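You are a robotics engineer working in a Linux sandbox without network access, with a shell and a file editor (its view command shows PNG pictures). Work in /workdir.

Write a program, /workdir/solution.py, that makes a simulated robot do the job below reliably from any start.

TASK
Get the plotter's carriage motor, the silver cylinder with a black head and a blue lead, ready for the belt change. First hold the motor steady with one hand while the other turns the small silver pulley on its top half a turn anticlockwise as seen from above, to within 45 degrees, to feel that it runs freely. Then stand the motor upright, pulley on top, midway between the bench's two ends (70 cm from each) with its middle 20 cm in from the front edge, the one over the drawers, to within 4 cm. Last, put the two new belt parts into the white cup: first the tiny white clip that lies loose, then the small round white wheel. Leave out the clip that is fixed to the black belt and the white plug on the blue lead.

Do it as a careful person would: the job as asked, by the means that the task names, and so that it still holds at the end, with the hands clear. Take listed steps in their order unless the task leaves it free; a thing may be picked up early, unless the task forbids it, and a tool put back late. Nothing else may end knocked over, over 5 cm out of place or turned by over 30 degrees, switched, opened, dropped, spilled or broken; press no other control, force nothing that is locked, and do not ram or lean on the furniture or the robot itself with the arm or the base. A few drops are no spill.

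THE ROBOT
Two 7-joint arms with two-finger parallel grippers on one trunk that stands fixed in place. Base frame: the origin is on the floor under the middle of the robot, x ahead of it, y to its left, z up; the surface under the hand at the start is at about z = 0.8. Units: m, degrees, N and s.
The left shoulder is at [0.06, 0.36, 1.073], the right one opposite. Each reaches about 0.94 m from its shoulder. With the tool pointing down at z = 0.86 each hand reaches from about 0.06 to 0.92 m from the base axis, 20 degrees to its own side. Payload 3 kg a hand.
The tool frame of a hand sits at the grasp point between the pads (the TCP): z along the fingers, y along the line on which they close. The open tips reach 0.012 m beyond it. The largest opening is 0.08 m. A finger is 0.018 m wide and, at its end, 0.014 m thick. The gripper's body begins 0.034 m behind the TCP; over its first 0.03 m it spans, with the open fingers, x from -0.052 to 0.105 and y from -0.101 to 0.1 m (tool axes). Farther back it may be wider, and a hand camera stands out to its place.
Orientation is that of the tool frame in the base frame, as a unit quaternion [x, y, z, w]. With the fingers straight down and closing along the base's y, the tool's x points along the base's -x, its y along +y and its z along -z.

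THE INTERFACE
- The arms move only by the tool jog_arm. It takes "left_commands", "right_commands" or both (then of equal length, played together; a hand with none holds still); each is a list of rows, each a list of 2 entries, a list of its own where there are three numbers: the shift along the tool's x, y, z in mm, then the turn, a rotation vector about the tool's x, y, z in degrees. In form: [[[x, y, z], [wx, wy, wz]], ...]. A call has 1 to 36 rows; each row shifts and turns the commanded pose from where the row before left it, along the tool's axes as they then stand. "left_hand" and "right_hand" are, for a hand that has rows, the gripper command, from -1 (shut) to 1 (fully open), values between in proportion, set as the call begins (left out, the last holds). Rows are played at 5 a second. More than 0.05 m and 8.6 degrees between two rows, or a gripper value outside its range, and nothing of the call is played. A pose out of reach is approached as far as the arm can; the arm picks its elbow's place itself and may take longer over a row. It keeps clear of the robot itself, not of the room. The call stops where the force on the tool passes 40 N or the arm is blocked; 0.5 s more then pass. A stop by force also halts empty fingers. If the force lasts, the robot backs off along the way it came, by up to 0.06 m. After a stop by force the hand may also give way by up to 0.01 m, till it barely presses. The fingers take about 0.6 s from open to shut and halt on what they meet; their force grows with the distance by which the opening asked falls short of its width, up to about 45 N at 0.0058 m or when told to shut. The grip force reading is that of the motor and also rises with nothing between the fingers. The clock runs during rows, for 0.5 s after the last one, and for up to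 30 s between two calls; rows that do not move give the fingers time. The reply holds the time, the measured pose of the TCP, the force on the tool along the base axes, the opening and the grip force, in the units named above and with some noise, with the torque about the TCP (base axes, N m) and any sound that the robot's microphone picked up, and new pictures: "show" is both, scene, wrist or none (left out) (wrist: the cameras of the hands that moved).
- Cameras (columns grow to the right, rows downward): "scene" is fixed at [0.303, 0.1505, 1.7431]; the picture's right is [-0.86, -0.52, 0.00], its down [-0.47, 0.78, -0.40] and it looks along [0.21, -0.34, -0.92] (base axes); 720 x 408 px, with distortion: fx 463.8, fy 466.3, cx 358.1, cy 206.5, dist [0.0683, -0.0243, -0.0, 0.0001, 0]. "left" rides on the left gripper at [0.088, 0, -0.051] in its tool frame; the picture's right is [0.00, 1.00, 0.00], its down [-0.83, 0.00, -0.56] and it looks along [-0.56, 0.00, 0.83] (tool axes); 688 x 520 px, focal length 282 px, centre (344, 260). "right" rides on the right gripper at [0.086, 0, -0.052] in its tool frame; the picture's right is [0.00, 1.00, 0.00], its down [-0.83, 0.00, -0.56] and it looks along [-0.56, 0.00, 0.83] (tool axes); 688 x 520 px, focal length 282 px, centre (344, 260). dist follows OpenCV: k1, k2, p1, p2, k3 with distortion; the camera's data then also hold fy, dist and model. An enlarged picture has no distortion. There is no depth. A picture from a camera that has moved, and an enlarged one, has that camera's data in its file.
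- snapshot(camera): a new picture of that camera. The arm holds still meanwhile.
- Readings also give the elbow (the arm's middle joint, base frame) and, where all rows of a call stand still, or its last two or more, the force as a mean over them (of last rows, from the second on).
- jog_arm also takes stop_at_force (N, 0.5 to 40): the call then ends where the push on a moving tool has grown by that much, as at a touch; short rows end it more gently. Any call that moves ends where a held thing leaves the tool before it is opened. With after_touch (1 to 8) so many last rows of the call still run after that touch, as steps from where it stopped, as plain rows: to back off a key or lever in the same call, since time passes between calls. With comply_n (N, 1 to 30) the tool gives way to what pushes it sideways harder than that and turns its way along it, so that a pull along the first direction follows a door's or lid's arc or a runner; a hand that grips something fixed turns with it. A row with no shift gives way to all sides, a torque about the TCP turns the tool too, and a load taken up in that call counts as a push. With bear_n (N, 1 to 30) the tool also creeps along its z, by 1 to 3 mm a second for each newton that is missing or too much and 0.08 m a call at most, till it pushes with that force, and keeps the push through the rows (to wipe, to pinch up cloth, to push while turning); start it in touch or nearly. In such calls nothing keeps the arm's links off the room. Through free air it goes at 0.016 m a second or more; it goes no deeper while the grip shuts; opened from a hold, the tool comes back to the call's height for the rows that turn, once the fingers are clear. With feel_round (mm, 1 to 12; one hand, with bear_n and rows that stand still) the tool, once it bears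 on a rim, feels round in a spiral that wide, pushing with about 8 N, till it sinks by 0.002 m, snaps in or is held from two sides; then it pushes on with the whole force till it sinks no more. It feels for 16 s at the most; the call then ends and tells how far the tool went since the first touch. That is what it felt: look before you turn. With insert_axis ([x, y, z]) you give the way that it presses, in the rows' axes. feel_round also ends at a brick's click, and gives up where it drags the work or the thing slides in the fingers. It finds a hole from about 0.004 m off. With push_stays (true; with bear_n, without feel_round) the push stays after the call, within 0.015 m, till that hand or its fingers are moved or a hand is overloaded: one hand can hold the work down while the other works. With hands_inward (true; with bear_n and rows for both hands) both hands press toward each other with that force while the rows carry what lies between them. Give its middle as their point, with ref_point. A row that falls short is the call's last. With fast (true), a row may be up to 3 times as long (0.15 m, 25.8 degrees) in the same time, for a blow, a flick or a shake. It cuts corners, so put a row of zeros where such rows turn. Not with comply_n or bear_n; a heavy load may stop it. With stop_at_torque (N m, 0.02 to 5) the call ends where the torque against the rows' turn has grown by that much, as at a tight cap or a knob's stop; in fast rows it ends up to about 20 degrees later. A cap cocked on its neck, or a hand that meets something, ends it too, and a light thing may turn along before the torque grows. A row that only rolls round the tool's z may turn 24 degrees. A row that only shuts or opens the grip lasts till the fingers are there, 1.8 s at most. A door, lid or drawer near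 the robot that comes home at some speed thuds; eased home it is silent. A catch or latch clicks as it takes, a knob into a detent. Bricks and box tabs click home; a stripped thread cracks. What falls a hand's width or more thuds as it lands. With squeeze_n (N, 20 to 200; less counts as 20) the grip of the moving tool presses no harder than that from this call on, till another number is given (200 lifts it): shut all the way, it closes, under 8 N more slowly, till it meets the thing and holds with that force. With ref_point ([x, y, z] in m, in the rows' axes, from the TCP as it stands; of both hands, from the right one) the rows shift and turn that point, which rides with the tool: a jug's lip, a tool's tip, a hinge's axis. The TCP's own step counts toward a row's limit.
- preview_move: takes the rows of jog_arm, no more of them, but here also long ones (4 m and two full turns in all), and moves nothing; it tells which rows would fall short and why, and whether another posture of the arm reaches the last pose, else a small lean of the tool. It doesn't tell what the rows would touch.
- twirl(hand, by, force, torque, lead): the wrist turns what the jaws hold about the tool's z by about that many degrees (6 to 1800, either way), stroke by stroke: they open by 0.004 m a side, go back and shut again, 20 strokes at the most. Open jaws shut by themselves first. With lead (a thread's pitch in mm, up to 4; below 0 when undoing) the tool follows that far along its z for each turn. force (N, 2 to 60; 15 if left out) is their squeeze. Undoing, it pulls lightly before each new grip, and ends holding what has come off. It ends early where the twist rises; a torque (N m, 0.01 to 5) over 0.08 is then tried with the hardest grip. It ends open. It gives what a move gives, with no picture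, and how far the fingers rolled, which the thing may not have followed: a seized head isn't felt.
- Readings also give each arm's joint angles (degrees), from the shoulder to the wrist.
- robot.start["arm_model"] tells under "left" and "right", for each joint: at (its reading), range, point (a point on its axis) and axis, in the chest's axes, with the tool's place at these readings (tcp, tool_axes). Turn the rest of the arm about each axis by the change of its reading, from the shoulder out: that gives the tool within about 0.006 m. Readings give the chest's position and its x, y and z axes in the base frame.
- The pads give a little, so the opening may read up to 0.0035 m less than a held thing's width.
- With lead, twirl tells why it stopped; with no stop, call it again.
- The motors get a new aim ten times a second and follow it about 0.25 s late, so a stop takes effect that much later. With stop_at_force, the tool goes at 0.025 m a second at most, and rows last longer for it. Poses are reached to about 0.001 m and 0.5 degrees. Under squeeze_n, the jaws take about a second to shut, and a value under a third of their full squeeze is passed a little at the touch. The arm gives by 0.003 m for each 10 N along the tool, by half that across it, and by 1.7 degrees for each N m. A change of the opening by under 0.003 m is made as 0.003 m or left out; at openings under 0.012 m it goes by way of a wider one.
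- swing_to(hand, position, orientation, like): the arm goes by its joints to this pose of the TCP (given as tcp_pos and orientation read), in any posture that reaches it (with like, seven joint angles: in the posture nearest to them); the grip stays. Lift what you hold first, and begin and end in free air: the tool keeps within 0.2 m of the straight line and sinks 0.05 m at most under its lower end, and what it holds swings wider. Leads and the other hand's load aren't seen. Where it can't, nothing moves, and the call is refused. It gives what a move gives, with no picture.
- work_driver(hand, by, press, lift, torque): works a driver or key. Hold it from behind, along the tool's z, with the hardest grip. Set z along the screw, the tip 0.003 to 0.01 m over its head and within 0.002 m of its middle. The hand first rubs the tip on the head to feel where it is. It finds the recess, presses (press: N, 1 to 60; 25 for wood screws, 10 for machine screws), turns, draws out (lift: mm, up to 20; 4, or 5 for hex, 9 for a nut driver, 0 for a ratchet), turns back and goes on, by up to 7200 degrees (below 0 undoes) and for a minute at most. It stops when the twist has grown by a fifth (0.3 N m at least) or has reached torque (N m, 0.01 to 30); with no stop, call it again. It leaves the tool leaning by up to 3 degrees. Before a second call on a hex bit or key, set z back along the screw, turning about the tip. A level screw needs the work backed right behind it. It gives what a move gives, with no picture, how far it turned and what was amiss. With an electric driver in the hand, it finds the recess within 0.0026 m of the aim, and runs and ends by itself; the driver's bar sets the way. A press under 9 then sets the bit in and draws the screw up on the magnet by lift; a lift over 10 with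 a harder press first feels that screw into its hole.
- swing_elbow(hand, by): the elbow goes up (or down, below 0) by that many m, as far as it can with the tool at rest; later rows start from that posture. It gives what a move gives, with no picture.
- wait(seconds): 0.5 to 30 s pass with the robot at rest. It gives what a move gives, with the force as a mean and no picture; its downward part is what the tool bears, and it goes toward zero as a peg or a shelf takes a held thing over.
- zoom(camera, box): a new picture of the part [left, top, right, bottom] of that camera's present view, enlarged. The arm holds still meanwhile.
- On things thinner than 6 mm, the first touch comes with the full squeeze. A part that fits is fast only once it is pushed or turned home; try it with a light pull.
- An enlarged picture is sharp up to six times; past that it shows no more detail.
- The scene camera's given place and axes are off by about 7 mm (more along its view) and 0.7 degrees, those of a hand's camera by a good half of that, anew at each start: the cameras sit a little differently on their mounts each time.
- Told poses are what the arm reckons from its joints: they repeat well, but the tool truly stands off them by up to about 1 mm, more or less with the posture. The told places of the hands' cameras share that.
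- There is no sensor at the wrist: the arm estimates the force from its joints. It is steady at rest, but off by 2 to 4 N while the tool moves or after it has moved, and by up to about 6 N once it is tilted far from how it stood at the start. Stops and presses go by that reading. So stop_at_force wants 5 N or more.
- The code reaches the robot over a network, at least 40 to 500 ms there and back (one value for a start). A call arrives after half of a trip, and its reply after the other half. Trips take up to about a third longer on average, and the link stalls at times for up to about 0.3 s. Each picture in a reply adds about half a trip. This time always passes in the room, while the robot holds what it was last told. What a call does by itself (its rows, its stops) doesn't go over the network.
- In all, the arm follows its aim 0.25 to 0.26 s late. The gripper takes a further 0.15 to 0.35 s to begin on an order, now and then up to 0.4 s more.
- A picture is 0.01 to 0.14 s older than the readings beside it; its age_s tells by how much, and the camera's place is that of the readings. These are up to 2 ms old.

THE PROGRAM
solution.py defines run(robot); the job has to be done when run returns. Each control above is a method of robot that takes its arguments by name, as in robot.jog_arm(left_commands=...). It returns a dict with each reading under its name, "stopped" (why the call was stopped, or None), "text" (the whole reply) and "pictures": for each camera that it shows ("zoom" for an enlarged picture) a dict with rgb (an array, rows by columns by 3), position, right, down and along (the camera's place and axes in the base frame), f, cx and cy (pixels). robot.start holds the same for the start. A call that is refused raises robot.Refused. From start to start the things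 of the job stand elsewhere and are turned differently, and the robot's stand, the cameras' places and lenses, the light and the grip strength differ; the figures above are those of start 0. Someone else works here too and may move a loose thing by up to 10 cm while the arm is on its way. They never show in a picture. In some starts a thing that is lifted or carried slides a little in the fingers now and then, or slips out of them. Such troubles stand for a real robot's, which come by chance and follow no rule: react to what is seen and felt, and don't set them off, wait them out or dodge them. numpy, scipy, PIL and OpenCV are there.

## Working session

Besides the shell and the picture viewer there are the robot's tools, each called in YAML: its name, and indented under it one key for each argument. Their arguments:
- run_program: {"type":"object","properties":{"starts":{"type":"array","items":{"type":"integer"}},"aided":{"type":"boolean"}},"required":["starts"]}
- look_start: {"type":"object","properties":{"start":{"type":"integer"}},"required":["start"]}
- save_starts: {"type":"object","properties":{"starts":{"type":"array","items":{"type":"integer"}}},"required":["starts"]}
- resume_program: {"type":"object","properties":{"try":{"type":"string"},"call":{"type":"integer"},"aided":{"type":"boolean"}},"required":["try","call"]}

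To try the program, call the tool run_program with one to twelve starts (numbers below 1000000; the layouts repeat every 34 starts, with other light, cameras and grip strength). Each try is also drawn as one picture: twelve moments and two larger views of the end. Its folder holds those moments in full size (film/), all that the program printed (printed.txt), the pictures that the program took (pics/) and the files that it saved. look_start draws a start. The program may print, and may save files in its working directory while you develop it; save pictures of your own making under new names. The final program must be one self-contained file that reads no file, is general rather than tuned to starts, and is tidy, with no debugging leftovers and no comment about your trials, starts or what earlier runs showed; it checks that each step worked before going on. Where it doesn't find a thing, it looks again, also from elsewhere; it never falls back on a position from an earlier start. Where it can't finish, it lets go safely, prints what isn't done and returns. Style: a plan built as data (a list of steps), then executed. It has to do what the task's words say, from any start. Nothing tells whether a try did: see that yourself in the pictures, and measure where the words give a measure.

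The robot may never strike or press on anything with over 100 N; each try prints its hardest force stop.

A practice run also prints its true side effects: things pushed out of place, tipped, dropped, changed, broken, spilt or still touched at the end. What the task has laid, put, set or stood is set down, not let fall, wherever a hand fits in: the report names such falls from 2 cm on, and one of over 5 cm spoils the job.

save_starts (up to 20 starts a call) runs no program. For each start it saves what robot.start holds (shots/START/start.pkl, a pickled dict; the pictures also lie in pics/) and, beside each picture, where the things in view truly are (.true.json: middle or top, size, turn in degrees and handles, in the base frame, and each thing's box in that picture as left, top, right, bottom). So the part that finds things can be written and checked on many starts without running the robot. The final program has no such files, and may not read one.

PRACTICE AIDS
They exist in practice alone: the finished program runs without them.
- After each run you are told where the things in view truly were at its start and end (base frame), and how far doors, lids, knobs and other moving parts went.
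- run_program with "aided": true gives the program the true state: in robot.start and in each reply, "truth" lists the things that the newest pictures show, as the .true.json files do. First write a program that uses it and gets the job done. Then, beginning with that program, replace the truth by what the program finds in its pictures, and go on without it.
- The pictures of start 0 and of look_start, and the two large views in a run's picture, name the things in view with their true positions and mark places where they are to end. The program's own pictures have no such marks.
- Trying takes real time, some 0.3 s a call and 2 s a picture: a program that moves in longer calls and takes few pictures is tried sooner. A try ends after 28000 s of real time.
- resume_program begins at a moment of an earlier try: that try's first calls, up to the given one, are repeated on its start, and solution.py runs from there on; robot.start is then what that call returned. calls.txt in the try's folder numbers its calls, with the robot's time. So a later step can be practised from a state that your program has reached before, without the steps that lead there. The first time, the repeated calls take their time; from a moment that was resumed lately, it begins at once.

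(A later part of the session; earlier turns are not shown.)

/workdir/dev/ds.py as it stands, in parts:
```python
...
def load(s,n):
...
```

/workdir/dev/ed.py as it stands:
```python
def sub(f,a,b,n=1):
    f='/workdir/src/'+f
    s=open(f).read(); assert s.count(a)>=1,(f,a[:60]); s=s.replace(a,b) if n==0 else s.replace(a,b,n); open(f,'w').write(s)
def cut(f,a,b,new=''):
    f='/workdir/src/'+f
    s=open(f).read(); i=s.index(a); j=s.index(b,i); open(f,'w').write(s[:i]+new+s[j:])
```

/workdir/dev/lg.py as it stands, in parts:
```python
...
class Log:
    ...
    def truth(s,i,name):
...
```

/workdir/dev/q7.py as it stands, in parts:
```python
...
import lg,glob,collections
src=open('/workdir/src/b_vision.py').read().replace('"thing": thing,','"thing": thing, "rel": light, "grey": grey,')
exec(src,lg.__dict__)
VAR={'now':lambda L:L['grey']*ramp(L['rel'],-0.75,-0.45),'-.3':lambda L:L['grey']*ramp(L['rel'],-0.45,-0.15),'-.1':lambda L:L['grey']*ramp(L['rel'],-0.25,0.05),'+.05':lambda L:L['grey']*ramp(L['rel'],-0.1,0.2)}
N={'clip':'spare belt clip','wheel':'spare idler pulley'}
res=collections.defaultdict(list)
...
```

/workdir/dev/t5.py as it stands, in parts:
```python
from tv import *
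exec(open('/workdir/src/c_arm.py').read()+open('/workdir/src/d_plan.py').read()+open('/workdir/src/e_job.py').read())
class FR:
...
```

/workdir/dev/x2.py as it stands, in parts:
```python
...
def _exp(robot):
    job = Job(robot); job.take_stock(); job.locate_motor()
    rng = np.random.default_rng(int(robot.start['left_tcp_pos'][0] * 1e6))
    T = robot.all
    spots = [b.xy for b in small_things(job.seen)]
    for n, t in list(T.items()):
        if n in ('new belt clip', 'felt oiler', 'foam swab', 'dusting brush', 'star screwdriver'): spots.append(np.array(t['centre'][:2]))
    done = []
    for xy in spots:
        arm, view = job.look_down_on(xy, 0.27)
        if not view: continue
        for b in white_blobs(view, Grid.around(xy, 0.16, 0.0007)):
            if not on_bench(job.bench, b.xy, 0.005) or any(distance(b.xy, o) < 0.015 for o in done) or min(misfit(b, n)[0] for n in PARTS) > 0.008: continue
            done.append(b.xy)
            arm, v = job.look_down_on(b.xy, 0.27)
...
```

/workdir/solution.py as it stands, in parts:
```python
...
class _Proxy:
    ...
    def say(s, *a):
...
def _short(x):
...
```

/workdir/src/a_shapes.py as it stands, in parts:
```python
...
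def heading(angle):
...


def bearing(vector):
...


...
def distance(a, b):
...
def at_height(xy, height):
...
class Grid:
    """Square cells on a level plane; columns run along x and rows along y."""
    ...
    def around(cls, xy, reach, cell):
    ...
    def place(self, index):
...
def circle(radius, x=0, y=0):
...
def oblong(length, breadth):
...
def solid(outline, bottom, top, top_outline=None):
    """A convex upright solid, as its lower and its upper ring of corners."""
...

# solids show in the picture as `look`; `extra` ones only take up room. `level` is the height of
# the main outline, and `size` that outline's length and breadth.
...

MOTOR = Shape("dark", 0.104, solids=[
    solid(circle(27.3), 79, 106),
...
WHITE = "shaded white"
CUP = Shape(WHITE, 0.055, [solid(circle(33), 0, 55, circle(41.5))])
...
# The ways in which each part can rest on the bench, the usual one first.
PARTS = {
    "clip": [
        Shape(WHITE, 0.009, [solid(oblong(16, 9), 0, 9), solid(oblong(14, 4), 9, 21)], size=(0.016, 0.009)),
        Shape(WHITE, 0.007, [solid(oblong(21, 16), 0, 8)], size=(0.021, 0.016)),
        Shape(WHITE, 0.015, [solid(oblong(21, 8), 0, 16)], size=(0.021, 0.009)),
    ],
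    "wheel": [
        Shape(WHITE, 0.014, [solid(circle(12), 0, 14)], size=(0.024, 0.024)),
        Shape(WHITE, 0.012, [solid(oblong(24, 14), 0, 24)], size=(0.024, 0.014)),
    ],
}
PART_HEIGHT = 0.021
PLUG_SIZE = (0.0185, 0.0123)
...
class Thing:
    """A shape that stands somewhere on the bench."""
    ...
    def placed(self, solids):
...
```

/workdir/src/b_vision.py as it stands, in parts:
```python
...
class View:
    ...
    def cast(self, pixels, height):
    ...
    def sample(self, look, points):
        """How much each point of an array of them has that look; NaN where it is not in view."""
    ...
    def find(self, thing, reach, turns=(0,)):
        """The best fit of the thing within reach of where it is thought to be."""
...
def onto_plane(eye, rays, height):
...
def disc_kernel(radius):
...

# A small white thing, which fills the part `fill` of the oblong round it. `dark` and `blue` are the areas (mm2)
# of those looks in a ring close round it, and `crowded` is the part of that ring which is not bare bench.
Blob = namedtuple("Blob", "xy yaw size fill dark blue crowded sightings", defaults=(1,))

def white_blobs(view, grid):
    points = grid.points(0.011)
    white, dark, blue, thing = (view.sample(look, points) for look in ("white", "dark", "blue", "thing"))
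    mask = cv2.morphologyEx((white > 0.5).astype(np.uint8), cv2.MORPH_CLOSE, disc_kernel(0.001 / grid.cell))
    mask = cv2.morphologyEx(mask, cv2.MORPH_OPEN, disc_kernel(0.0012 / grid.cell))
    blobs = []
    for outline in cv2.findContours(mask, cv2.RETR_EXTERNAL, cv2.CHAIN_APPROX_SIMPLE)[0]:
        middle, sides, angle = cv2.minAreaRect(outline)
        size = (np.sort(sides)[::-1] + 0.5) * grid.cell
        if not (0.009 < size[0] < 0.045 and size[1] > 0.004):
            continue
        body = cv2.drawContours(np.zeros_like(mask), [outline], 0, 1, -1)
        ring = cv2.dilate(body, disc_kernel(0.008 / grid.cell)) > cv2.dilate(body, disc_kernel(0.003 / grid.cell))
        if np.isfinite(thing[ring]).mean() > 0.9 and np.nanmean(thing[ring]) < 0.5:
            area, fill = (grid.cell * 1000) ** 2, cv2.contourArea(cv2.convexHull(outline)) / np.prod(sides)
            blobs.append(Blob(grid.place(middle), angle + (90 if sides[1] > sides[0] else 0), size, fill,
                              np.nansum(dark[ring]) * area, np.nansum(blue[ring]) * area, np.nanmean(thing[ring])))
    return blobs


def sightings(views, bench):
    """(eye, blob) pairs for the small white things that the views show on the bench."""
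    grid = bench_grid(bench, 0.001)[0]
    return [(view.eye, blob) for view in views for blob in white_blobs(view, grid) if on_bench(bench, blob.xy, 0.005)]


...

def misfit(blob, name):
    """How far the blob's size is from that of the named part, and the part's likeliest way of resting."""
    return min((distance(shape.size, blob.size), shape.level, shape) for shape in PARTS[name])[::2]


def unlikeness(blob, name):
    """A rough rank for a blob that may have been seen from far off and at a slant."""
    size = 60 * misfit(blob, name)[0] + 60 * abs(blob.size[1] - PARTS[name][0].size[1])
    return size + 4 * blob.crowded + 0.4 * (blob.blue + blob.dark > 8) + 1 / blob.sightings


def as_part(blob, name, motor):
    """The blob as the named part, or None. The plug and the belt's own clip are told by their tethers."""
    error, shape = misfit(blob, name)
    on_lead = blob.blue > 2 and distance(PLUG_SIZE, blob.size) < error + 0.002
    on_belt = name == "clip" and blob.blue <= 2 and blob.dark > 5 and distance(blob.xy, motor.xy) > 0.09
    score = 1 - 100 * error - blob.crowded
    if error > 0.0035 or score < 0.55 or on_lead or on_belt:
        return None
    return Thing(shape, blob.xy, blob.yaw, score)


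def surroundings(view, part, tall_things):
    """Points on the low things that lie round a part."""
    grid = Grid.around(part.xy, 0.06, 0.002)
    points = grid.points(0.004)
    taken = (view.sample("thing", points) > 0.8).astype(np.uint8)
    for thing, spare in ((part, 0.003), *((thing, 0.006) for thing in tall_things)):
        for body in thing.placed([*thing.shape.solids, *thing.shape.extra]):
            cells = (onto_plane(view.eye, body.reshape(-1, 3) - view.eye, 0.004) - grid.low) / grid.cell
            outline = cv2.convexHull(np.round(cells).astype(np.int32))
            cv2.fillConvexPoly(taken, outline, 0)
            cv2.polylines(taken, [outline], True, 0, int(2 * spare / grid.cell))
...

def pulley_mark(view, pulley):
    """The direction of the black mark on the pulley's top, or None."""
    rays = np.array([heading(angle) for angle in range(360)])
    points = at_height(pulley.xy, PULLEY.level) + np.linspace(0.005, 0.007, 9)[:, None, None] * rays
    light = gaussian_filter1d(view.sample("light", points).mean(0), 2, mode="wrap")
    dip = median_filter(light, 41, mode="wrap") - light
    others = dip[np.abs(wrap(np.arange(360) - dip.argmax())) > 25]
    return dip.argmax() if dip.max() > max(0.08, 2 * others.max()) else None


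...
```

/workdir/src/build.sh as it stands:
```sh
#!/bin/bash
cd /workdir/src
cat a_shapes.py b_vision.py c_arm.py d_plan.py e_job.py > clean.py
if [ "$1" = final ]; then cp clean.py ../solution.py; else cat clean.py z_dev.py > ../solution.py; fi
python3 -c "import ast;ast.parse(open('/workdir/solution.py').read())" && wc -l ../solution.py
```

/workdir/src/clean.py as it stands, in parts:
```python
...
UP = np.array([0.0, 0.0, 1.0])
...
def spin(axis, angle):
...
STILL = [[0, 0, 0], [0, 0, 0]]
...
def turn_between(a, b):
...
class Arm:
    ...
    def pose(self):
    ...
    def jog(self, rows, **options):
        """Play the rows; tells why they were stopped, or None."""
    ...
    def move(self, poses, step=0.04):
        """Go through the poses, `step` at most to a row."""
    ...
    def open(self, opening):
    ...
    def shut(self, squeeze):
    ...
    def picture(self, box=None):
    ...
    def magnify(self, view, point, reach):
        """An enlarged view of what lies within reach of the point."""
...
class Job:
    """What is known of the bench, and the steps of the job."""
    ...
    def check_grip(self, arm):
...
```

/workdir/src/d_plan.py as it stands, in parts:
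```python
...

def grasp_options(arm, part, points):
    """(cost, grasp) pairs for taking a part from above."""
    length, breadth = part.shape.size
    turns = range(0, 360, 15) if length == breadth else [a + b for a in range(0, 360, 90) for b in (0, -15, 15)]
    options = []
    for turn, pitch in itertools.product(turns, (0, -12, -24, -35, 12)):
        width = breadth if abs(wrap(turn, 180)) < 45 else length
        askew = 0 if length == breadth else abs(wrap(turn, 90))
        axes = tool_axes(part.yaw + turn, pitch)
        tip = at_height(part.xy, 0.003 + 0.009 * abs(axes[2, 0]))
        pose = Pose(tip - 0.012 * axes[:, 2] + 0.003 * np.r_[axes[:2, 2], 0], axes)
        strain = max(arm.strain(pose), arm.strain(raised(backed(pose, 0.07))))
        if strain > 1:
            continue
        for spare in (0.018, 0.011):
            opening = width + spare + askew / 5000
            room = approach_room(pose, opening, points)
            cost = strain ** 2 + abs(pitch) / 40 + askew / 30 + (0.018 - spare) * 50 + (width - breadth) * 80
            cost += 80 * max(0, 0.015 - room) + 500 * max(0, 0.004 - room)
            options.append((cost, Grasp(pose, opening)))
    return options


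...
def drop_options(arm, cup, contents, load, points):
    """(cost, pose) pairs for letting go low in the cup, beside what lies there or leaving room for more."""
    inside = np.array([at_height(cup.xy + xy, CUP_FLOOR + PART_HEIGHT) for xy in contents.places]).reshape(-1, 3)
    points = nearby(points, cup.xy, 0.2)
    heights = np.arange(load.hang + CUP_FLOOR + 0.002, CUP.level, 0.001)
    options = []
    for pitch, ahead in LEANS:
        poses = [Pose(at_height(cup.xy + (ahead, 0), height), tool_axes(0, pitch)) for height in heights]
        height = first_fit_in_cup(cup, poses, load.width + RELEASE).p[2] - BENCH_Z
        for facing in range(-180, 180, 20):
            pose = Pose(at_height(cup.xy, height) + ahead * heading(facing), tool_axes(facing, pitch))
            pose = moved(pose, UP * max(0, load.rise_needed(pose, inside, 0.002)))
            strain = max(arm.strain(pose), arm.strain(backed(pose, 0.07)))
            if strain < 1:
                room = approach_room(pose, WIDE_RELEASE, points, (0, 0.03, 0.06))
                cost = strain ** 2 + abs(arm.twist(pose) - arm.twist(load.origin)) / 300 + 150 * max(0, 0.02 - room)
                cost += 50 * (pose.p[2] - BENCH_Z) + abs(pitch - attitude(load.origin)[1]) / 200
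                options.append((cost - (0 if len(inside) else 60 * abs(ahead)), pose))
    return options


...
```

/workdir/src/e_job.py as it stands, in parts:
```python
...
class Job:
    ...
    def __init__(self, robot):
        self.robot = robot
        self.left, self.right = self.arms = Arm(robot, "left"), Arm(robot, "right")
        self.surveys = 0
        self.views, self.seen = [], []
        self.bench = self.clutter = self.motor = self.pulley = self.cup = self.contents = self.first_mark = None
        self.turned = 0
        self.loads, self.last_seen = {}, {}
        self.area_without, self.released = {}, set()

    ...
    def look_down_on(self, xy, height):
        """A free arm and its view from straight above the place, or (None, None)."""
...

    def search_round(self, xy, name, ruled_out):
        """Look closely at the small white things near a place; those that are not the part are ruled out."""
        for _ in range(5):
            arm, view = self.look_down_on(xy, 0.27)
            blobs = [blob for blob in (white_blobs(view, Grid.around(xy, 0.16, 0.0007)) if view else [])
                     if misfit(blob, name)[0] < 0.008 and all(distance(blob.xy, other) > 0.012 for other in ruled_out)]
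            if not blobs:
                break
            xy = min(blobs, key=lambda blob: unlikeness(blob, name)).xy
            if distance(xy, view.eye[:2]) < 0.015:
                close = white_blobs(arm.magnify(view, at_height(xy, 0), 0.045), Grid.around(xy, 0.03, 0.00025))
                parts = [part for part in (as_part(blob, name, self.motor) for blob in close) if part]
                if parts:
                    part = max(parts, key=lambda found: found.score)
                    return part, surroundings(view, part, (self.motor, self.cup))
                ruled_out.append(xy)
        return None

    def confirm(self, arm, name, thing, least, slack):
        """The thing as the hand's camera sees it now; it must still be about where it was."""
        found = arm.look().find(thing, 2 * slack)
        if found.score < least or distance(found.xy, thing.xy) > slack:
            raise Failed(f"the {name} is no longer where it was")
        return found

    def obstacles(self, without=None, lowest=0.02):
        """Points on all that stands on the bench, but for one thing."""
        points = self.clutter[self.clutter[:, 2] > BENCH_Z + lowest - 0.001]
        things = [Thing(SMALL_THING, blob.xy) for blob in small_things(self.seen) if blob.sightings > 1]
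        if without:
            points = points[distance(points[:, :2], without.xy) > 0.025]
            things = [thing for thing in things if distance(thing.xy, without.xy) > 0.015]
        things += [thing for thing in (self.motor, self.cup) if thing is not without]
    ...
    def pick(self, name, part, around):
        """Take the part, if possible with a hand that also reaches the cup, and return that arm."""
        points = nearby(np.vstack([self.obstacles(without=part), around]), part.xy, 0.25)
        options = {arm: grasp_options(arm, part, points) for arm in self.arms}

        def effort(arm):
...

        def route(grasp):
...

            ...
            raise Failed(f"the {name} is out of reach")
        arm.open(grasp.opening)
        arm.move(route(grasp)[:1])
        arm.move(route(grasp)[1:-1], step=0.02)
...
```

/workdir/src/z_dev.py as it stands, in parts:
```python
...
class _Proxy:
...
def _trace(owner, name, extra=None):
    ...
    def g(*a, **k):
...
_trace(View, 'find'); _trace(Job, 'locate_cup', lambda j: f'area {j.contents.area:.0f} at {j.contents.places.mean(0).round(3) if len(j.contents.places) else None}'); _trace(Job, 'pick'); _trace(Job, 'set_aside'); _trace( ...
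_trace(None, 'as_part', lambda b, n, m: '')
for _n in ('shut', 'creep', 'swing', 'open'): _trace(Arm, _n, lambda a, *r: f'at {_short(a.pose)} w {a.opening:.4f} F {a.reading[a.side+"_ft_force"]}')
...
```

View /workdir/dev/m.png

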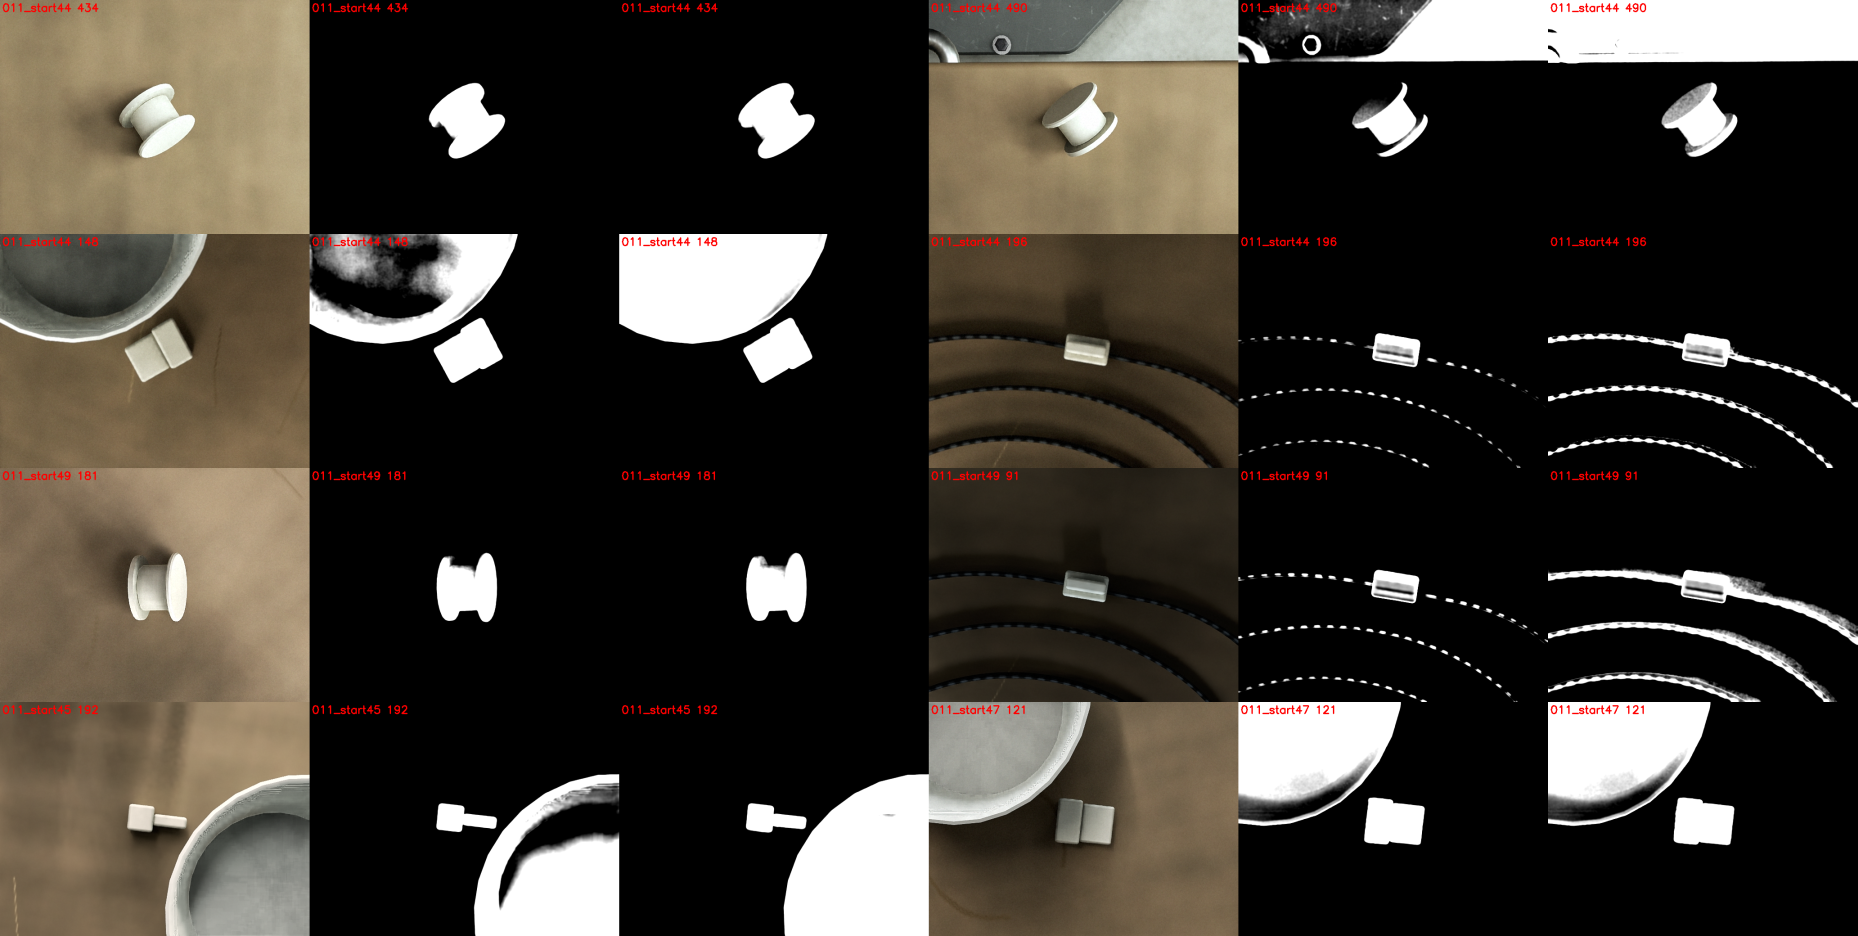

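```bash
cd /workdir/dev && cat > e1.py <<'EOF'
from ed import *
cut('a_shapes.py','# solids show in the picture','MOTOR = Shape','''# solids show in the picture as `look`; `extra` ones only take up room. `level` is the height of the main
# outline, `size` that outline's length and breadth, and `fill` the part of the oblong round it that it fills.
Shape = namedtuple("Shape", "look level solids extra size fill", defaults=((), None, None))

''')
cut('a_shapes.py','PARTS = {','PART_HEIGHT','''PARTS = {
    "clip": [
        Shape(WHITE, 0.009, [solid(oblong(16, 9), 0, 9), solid(oblong(14, 4), 9, 21)], (), (0.016, 0.0092), 0.96),
        Shape(WHITE, 0.007, [solid(oblong(21, 16), 0, 8)], (), (0.021, 0.0162), 0.94),
        Shape(WHITE, 0.015, [solid(oblong(21, 8), 0, 16)], (), (0.0215, 0.0095), 0.79),
    ],
    "wheel": [
        Shape(WHITE, 0.014, [solid(circle(12), 0, 14)], (), (0.0235, 0.0235), 0.79),
        Shape(WHITE, 0.012, [solid(oblong(23, 21), 0, 23)], (), (0.0238, 0.0218), 0.89),
    ],
}
''')
cut('b_vision.py','def white_blobs(view, grid):','def sightings','''def covered(view, grid, height, things, spare):
    """The cells of the grid at that height that the things cover in the view, with some room to spare."""
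    mask = np.zeros(grid.xy.shape[:2], np.uint8)
    for thing in things:
        for body in thing.placed([*thing.shape.solids, *thing.shape.extra]):
            cells = (onto_plane(view.eye, body.reshape(-1, 3) - view.eye, height) - grid.low) / grid.cell
            cv2.fillConvexPoly(mask, cv2.convexHull(np.round(cells).astype(np.int32)), 1)
    return cv2.dilate(mask, disc_kernel(spare / grid.cell)) > 0


def white_blobs(view, grid, tall_things=(), look="white"):
    """The small white things on the grid; the tall things are left out of the picture."""
    points = grid.points(0.011)
    white, dark, blue, thing = (view.sample(name, points) for name in (look, "dark", "blue", "thing"))
    white[covered(view, grid, 0.011, tall_things, 0.001)] = 0
    near_tall = covered(view, grid, 0.011, tall_things, 0.004)
    dark[near_tall] = thing[near_tall] = 0
    mask = cv2.morphologyEx((white > 0.5).astype(np.uint8), cv2.MORPH_CLOSE, disc_kernel(0.001 / grid.cell))
    mask = cv2.morphologyEx(mask, cv2.MORPH_OPEN, disc_kernel(0.0012 / grid.cell))
    blobs = []
    for outline in cv2.findContours(mask, cv2.RETR_EXTERNAL, cv2.CHAIN_APPROX_SIMPLE)[0]:
        middle, sides, angle = cv2.minAreaRect(outline)
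        size = (np.sort(sides)[::-1] + 0.5) * grid.cell
        if not (0.009 < size[0] < 0.045 and size[1] > 0.004):
            continue
        body = cv2.drawContours(np.zeros_like(mask), [outline], 0, 1, -1)
        ring = cv2.dilate(body, disc_kernel(0.008 / grid.cell)) > cv2.dilate(body, disc_kernel(0.003 / grid.cell))
        if np.isfinite(thing[ring]).mean() > 0.9 and np.nanmean(thing[ring]) < 0.5:
            area, fill = (grid.cell * 1000) ** 2, cv2.contourArea(cv2.convexHull(outline)) / np.prod(sides)
            blobs.append(Blob(grid.place(middle), angle + (90 if sides[1] > sides[0] else 0), size, fill,
                              np.nansum(dark[ring]) * area, np.nansum(blue[ring]) * area, np.nanmean(thing[ring])))
    return blobs


''')
cut('b_vision.py','def misfit(blob, name):','def pulley_mark','''def misfit(blob, name):
    """How far the blob's size is from that of the named part, however that rests."""
    return min(distance(shape.size, blob.size) for shape in PARTS[name])


def unlikeness(blob, name):
    """A rough rank for a blob that may have been seen from far off and at a slant."""
    size = 60 * misfit(blob, name) + 60 * abs(blob.size[1] - PARTS[name][0].size[1])
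    return size + 4 * blob.crowded + 0.4 * (blob.blue + blob.dark > 8) + 1 / blob.sightings


def as_part(blob, name):
    """A blob seen close up as the named part, or None. The plug and the belt's own clip have tethers."""
    errors = [distance(shape.size, blob.size) + 0.012 * abs(shape.fill - blob.fill) for shape in PARTS[name]]
    error, shape = min(errors), PARTS[name][np.argmin(errors)]
    on_lead = blob.blue > 1 and distance(PLUG_SIZE, blob.size) < error + 0.001
    on_belt = shape is PARTS["clip"][0] and blob.blue < 3 and blob.dark > 5
    score = 1 - 100 * error - blob.crowded
    if error > 0.0035 or score < 0.55 or on_lead or on_belt:
        return None
    return Thing(shape, blob.xy, blob.yaw, score)


def surroundings(view, part, tall_things):
    """Points on the low things that lie round a part."""
    grid = Grid.around(part.xy, 0.06, 0.002)
    points = grid.points(0.004)
    known = covered(view, grid, 0.004, [part], 0.004) | covered(view, grid, 0.004, tall_things, 0.006)
    return points[(view.sample("thing", points) > 0.8) & ~known]


''')
cut('e_job.py','    def search_round','    def confirm','''    def search_round(self, xy, name, ruled_out):
        """Look closely at the small white things near a place; those that are not the part are ruled out."""
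        for _ in range(5):
            arm, view = self.look_down_on(self.view_point(xy), 0.27)
            if view is None:
                break
            tall = [self.refit(view, thing) for thing in (self.motor, self.cup)]
            blobs = [blob for blob in white_blobs(view, Grid.around(xy, 0.16, 0.0007), tall)
                     if misfit(blob, name) < 0.008 and all(distance(blob.xy, other) > 0.012 for other in ruled_out)]
            if not blobs:
                break
            xy = min(blobs, key=lambda blob: unlikeness(blob, name)).xy
            if distance(self.view_point(xy), view.eye[:2]) < 0.015:
                close, grid = arm.magnify(view, at_height(xy, 0), 0.045), Grid.around(xy, 0.03, 0.00025)
                parts = [as_part(blob, name) for look in ("white", WHITE) for blob in white_blobs(close, grid, tall, look)]
                if any(parts):
                    part = max(filter(None, parts), key=lambda found: found.score)
                    return part, surroundings(view, part, tall)
                ruled_out.append(xy)
        return None

    def view_point(self, xy):
        """Where to look from to see a place on the bench past the cup's rim."""
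        away = xy - self.cup.xy
        return xy + heading(bearing(away))[:2] * max(0, 1.5 * (0.062 - np.linalg.norm(away)))

    @staticmethod
    def refit(view, thing):
        found = view.find(thing, 0.008)
        return found if found.score > 0.55 else thing

''')
sub('d_plan.py','tip = at_height(part.xy, 0.003 + 0.009 * abs(axes[2, 0]))','tip = at_height(part.xy, min(0.003, part.shape.level / 4) + 0.009 * abs(axes[2, 0]))')
sub('d_plan.py','def grasp_options(arm, part, points):\n    """(cost, grasp) pairs for taking a part from above."""','def grasp_options(arm, part, points, tried):\n    """(cost, grasp) pairs for taking a part from above; poses like those tried before cost more."""')
sub('d_plan.py','''        for spare in (0.018, 0.011):
            opening''','''        repeats = sum(distance(pose.p, old.p) < 0.01 and np.linalg.norm(turn_between(pose, old)) < 25 for old in tried)
        for spare in (0.018, 0.011):
            opening''')
sub('d_plan.py','cost += 80 * max(0, 0.015 - room) + 500 * max(0, 0.004 - room)','cost += 80 * max(0, 0.015 - room) + 500 * max(0, 0.004 - room) + 0.6 * repeats')
sub('e_job.py','options = {arm: grasp_options(arm, part, points) for arm in self.arms}','options = {arm: grasp_options(arm, part, points, self.tried) for arm in self.arms}')
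sub('e_job.py','''        arm.open(grasp.opening)
''','''        self.tried.append(grasp.pose)
        arm.open(grasp.opening)
''')
sub('e_job.py','self.views, self.seen = [], []','self.views, self.seen, self.tried = [], [], []')
sub('z_dev.py',"_trace(None, 'as_part', lambda b, n, m: '')","_trace(None, 'as_part')")
EOF
PYTHONPATH=. python3 e1.py && grep -n "hides" ../src/*.py | grep -v clean
cat > q8.py <<'EOF'
# as_part on all part zooms
from lg import *
import lg,glob
rows=[]
for run in sorted(sum((glob.glob(f'/workdir/runs/{p}*') for p in sys.argv[1:]),[])):
    name=os.path.basename(run)
    try: g=Log(name)
    except Exception as e: print(name,e); continue
    seen=set()
    for i,(nm,kw,d) in enumerate(g.L):
        if nm!='zoom': continue
        v=g.view(i); c=v.cast(np.array([344.,260]),0.011)
        if v.eye[2]>1.09 or v.f<1400: continue
        T={t['name']:t for t in d.get('truth',[])}
        if not T: continue
        cup=[t for t in [g.truth(i,n) for n in ('parts cup','white cup','cup')] if t]
        tall=[Thing(CUP,np.array(cup[0]['centre'][:2]))]
        f=g.view(i-1).find(tall[0],0.008); tall=[f if f.score>0.55 else tall[0]]
        for look in ('white',WHITE):
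          for b in white_blobs(v,Grid.around(c,0.03,0.00025),tall,look):
            t=min((t for t in T.values() if 'centre' in t),key=lambda t:distance(t['centre'][:2],b.xy)); k=t['name']
            key=(k,tuple(b.xy.round(2)),look)
            if key in seen: continue
            seen.add(key)
            rows.append((k,name,i,b,t,look))
for k,name,i,b,t,look in sorted(rows,key=lambda r:r[0]):
    sc={n:(lambda p:p and round(p.score,2))(as_part(b,n)) for n in PARTS}
    want={'spare belt clip':'clip','spare idler pulley':'wheel'}.get(k) if distance(t['centre'][:2],b.xy)<0.012 else None
    ok=all((sc[n] is not None and sc[n]>0.8) if n==want else sc[n] is None for n in PARTS)
    err=min(distance(s.size,b.size)+0.012*abs(s.fill-b.fill) for n in PARTS for s in PARTS[n])
    if not ok or (want is None and err<0.004 and k not in('dusting brush',) and not (k=='new belt clip' and b.dark>14)):
        print('%-18s'%k[:18],name[2:],i,look[0],(b.size*1000).round(1),'f%.2f d%.0f b%.0f c%.2f'%(b.fill,b.dark,b.blue,b.crowded),'off%.0f'%(1000*distance(t['centre'][:2],b.xy)),t.get('tilt'),sc,'e%.1f'%(err*1000))
print(len(rows))
EOF
grep -o "'name': '[a-z ]*cup[a-z ]*'" -m1 -r ../runs/011_start44/log.txt; python3 -c "
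import pickle
L=pickle.load(open('/workdir/runs/011_start44/log.pkl','rb'));print([t['name'] for t in L[0][2]['truth']])"
```

```text
../src/b_vision.py:258:def hides(thing, eye, xy):
../src/e_job.py:71:                self.seen = [(eye, blob) for eye, blob in self.seen if not hides(thing, eye, blob.xy)]
['carriage motor', 'motor pulley', 'service bench', 'spare belt clip', 'rinsing cup', 'spare idler pulley', 'left mount screw', 'rear mount screw', 'right mount screw', 'tension spring', 'motor lead', 'star screwdriver', 'sponge', 'motor lead plug', 'volts dial', 'felt oiler']
```

```bash
cd /workdir/dev && sed -i "s/('parts cup','white cup','cup')/('rinsing cup',)/" q8.py && time python3 q8.py 011 010 008
```

```text
foam swab          1_start45 111 w [20.1 19.1] f0.92 d133 b0 c0.40 off56 1 {'clip': None, 'wheel': None} e3.3
motor lead plug    8_start16 234 w [18.  12.2] f0.98 d10 b8 c0.04 off1 90 {'clip': None, 'wheel': None} e3.8
motor lead plug    8_start16 234 s [18.6 12.2] f0.96 d11 b6 c0.04 off2 90 {'clip': None, 'wheel': None} e4.0
motor lead plug    1_start47 48 w [18.2 12.2] f0.97 d12 b4 c0.04 off0 90 {'clip': None, 'wheel': None} e3.8
motor lead plug    1_start47 48 s [18.3 12.3] f0.97 d12 b4 c0.04 off0 90 {'clip': None, 'wheel': None} e3.9
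motor lead plug    1_start49 47 w [18.1 12.1] f0.99 d12 b3 c0.04 off2 90 {'clip': None, 'wheel': None} e3.9
motor lead plug    1_start49 47 s [18.1 12.1] f0.99 d12 b3 c0.04 off2 90 {'clip': None, 'wheel': None} e4.0
motor lead plug    1_start53 47 w [18.1 12.1] f0.99 d12 b4 c0.04 off1 90 {'clip': None, 'wheel': None} e3.9
motor lead plug    1_start53 47 s [18.1 12.1] f0.99 d12 b4 c0.04 off1 90 {'clip': None, 'wheel': None} e4.0
new belt clip      8_start16 496 s [19.6  9.4] f0.88 d17 b0 c0.04 off3 0 {'clip': np.float64(0.65), 'wheel': None} e3.0
new belt clip      1_start44 196 s [20.9  9.9] f0.86 d16 b0 c0.05 off1 0 {'clip': np.float64(0.79), 'wheel': None} e1.6
new belt clip      1_start55 76 s [22.6  9.6] f0.84 d18 b1 c0.05 off4 0 {'clip': np.float64(0.78), 'wheel': None} e1.8
spare belt clip    8_start18 132 w [15.9  7.1] f0.93 d11 b0 c0.03 off1 0 {'clip': None, 'wheel': None} e2.4
spare idler pulley 8_start23 174 s [27.9 23.6] f0.76 d12 b16 c0.06 off4 0 {'clip': None, 'wheel': None} e4.9
spare idler pulley 1_start44 490 w [20.3 20.3] f0.81 d17 b0 c0.03 off3 108 {'clip': None, 'wheel': None} e4.7
312
real	1m55.333s
user	1m24.656s
sys	0m31.184s
```

```bash
cd /workdir/dev && cat > e2.py <<'EOF'
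from ed import *
cut('b_vision.py','# A small white thing, which fills','def covered','''# A small white thing, which fills the part `fill` of the oblong round it. Of a ring close round it, `crowded` is
# the part that is not bare bench, `blue` the blue area (mm2), and `belted` the dark area off the barer of its ends.
Blob = namedtuple("Blob", "xy yaw size fill crowded blue belted sightings", defaults=(1,))


''')
cut('b_vision.py','''        if np.isfinite(thing[ring]).mean() > 0.9''','def sightings','''        if np.isfinite(thing[ring]).mean() < 0.9 or np.nanmean(thing[ring]) > 0.5:
            continue
        xy, yaw, area = grid.place(middle), angle + (90 if sides[1] > sides[0] else 0), (grid.cell * 1000) ** 2
        along, across = ((grid.xy[ring] - xy) @ spin(UP, yaw)[:2, :2]).T
        ends = [np.nansum(dark[ring][(side * along > 0) & (np.abs(across) < 0.005)]) for side in (-1, 1)]
        fill = cv2.contourArea(cv2.convexHull(outline)) / np.prod(sides)
        blobs.append(Blob(xy, yaw, size, fill, np.nanmean(thing[ring]), np.nansum(blue[ring]) * area, min(ends) * area))
    return blobs


''')
sub('b_vision.py','0.4 * (blob.blue + blob.dark > 8)','0.4 * (blob.blue + blob.belted > 2)')
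sub('b_vision.py','on_belt = shape is PARTS["clip"][0] and blob.blue < 3 and blob.dark > 5','on_belt = name == "clip" and blob.belted > 1.5')
EOF
PYTHONPATH=. python3 e2.py
python3 - <<'EOF'
s=open('q8.py').read()
s=s.replace("b.fill,b.dark,b.blue","b.fill,b.belted,b.blue").replace("f%.2f d%.0f","f%.2f d%.1f").replace("and not (k=='new belt clip' and b.dark>14)):","and k!='motor lead plug' and not (k=='new belt clip' and b.belted>7)) or (want and b.belted>0.3):")
open('q8.py','w').write(s)
EOF
python3 q8.py 011 010 008 006; cat q7.py
```

```text
006_start1 [Errno 2] No such file or directory: '/workdir/runs/006_start1/log.pkl'
006_start12 [Errno 2] No such file or directory: '/workdir/runs/006_start12/log.pkl'
006_start16 [Errno 2] No such file or directory: '/workdir/runs/006_start16/log.pkl'
006_start2 [Errno 2] No such file or directory: '/workdir/runs/006_start2/log.pkl'
006_start20 [Errno 2] No such file or directory: '/workdir/runs/006_start20/log.pkl'
006_start24 [Errno 2] No such file or directory: '/workdir/runs/006_start24/log.pkl'
006_start5 [Errno 2] No such file or directory: '/workdir/runs/006_start5/log.pkl'
006_start6 [Errno 2] No such file or directory: '/workdir/runs/006_start6/log.pkl'
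006_start8 [Errno 2] No such file or directory: '/workdir/runs/006_start8/log.pkl'
006_start9 [Errno 2] No such file or directory: '/workdir/runs/006_start9/log.pkl'
foam swab          1_start45 111 w [20.1 19.1] f0.92 d0.0 b0 c0.40 off56 1 {'clip': None, 'wheel': None} e3.3
spare belt clip    8_start18 132 w [15.9  7.1] f0.93 d0.0 b0 c0.03 off1 0 {'clip': np.float64(0.73), 'wheel': None} e2.4
spare idler pulley 8_start23 174 s [27.9 23.6] f0.76 d0.0 b16 c0.06 off4 0 {'clip': None, 'wheel': None} e4.9
spare idler pulley 1_start44 490 w [20.3 20.3] f0.81 d0.0 b0 c0.03 off3 108 {'clip': None, 'wheel': None} e4.7
312
# variants of the white mask: survey ranks and wide-view sizes
from lg import *
import lg,glob,collections
src=open('/workdir/src/b_vision.py').read().replace('"thing": thing,','"thing": thing, "rel": light, "grey": grey,')
exec(src,lg.__dict__)
VAR={'now':lambda L:L['grey']*ramp(L['rel'],-0.75,-0.45),'-.3':lambda L:L['grey']*ramp(L['rel'],-0.45,-0.15),'-.1':lambda L:L['grey']*ramp(L['rel'],-0.25,0.05),'+.05':lambda L:L['grey']*ramp(L['rel'],-0.1,0.2)}
N={'clip':'spare belt clip','wheel':'spare idler pulley'}
res=collections.defaultdict(list)
for run in sorted(glob.glob('/workdir/runs/010_*'))+[f'/workdir/runs/008_start{s}' for s in(18,23,5,24)]:
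    name=os.path.basename(run); g=Log(name)
    snaps=[i for i,(nm,kw,d) in enumerate(g.L) if nm=='snapshot']
    sv=[i for i in snaps if g.L[i][2]['pictures'][g.L[i][1]['camera']]['position'][2]>1.135][7:14]
    vs=[g.view(i) for i in sv]; b=lg.find_bench(vs) or lg.find_bench([g.view(i) for i in snaps[:7]])
    tr={k:np.array(g.truth(sv[-1],n)['centre'][:2]) for k,n in N.items()}
    m=g.truth(sv[-1],'carriage motor'); mot=Thing(MOTOR,np.array(g.truth(sv[-1],'motor pulley')['centre'][:2]),m['yaw']+90); cup=Thing(CUP,np.array(g.truth(sv[-1],'rinsing cup')['centre'][:2]))
    out=[]
    for vn,f in VAR.items():
        for v in vs: v.looks['white']=f(v.looks)
        seen=[(e,x) for e,x in lg.sightings(vs,b) if not hides(mot,e,x.xy) and not hides(cup,e,x.xy)]
        B=lg.small_things(seen); s=f'{vn} n{len(B)}'
        for k in N:
            o=sorted(B,key=lambda x:lg.unlikeness(x,k)); r=[j for j,x in enumerate(o) if distance(x.xy,tr[k])<0.015]
            s+=f' {k[0]}{r[0] if r else "-"}'+(f'x{o[r[0]].sightings}' if r else '  ')
        out.append(s)
    print(name,*out,sep=' | ',flush=True)
```

```bash
cd /workdir/dev && PYTHONPATH=. python3 -c "
from ed import *
sub('b_vision.py','blob.belted > 1.5','blob.belted > 3')
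" && cat > x3.py <<'EOF'

# experiment: slips injected into the carry of the parts
_carry = Job.carry; _left = {'clip': 2, 'wheel': 1}
def _slip_carry(job, arm, way):
    name = job.loads[arm].name
    if _left.get(name, 0) > 0 and len(way) > 4:
        _left[name] -= 1
        rng = np.random.default_rng(int(abs(arm.pose.p[0]) * 1e6))
        k = rng.integers(1, len(way)); arm.move(way[:k], step=0.02)
        arm.jog([STILL] * 4, **{arm.side + '_hand': 0}); arm.shut(25)
        job.robot.say('INJECTED', name, k, len(way), _short(arm.pose))
        job.last_seen[name] = arm.pose.p[:2]; job.check_grip(arm)
        way = way[k:]
    _carry(job, arm, way)
Job.carry = _slip_carry
EOF
cd ../src && ./build.sh && cat ../dev/x3.py >> ../solution.py; awk 'length>120' clean.py
```

```text
1481 ../solution.py
                parts = [as_part(blob, name) for look in ("white", WHITE) for blob in white_blobs(close, grid, tall, look)]
```

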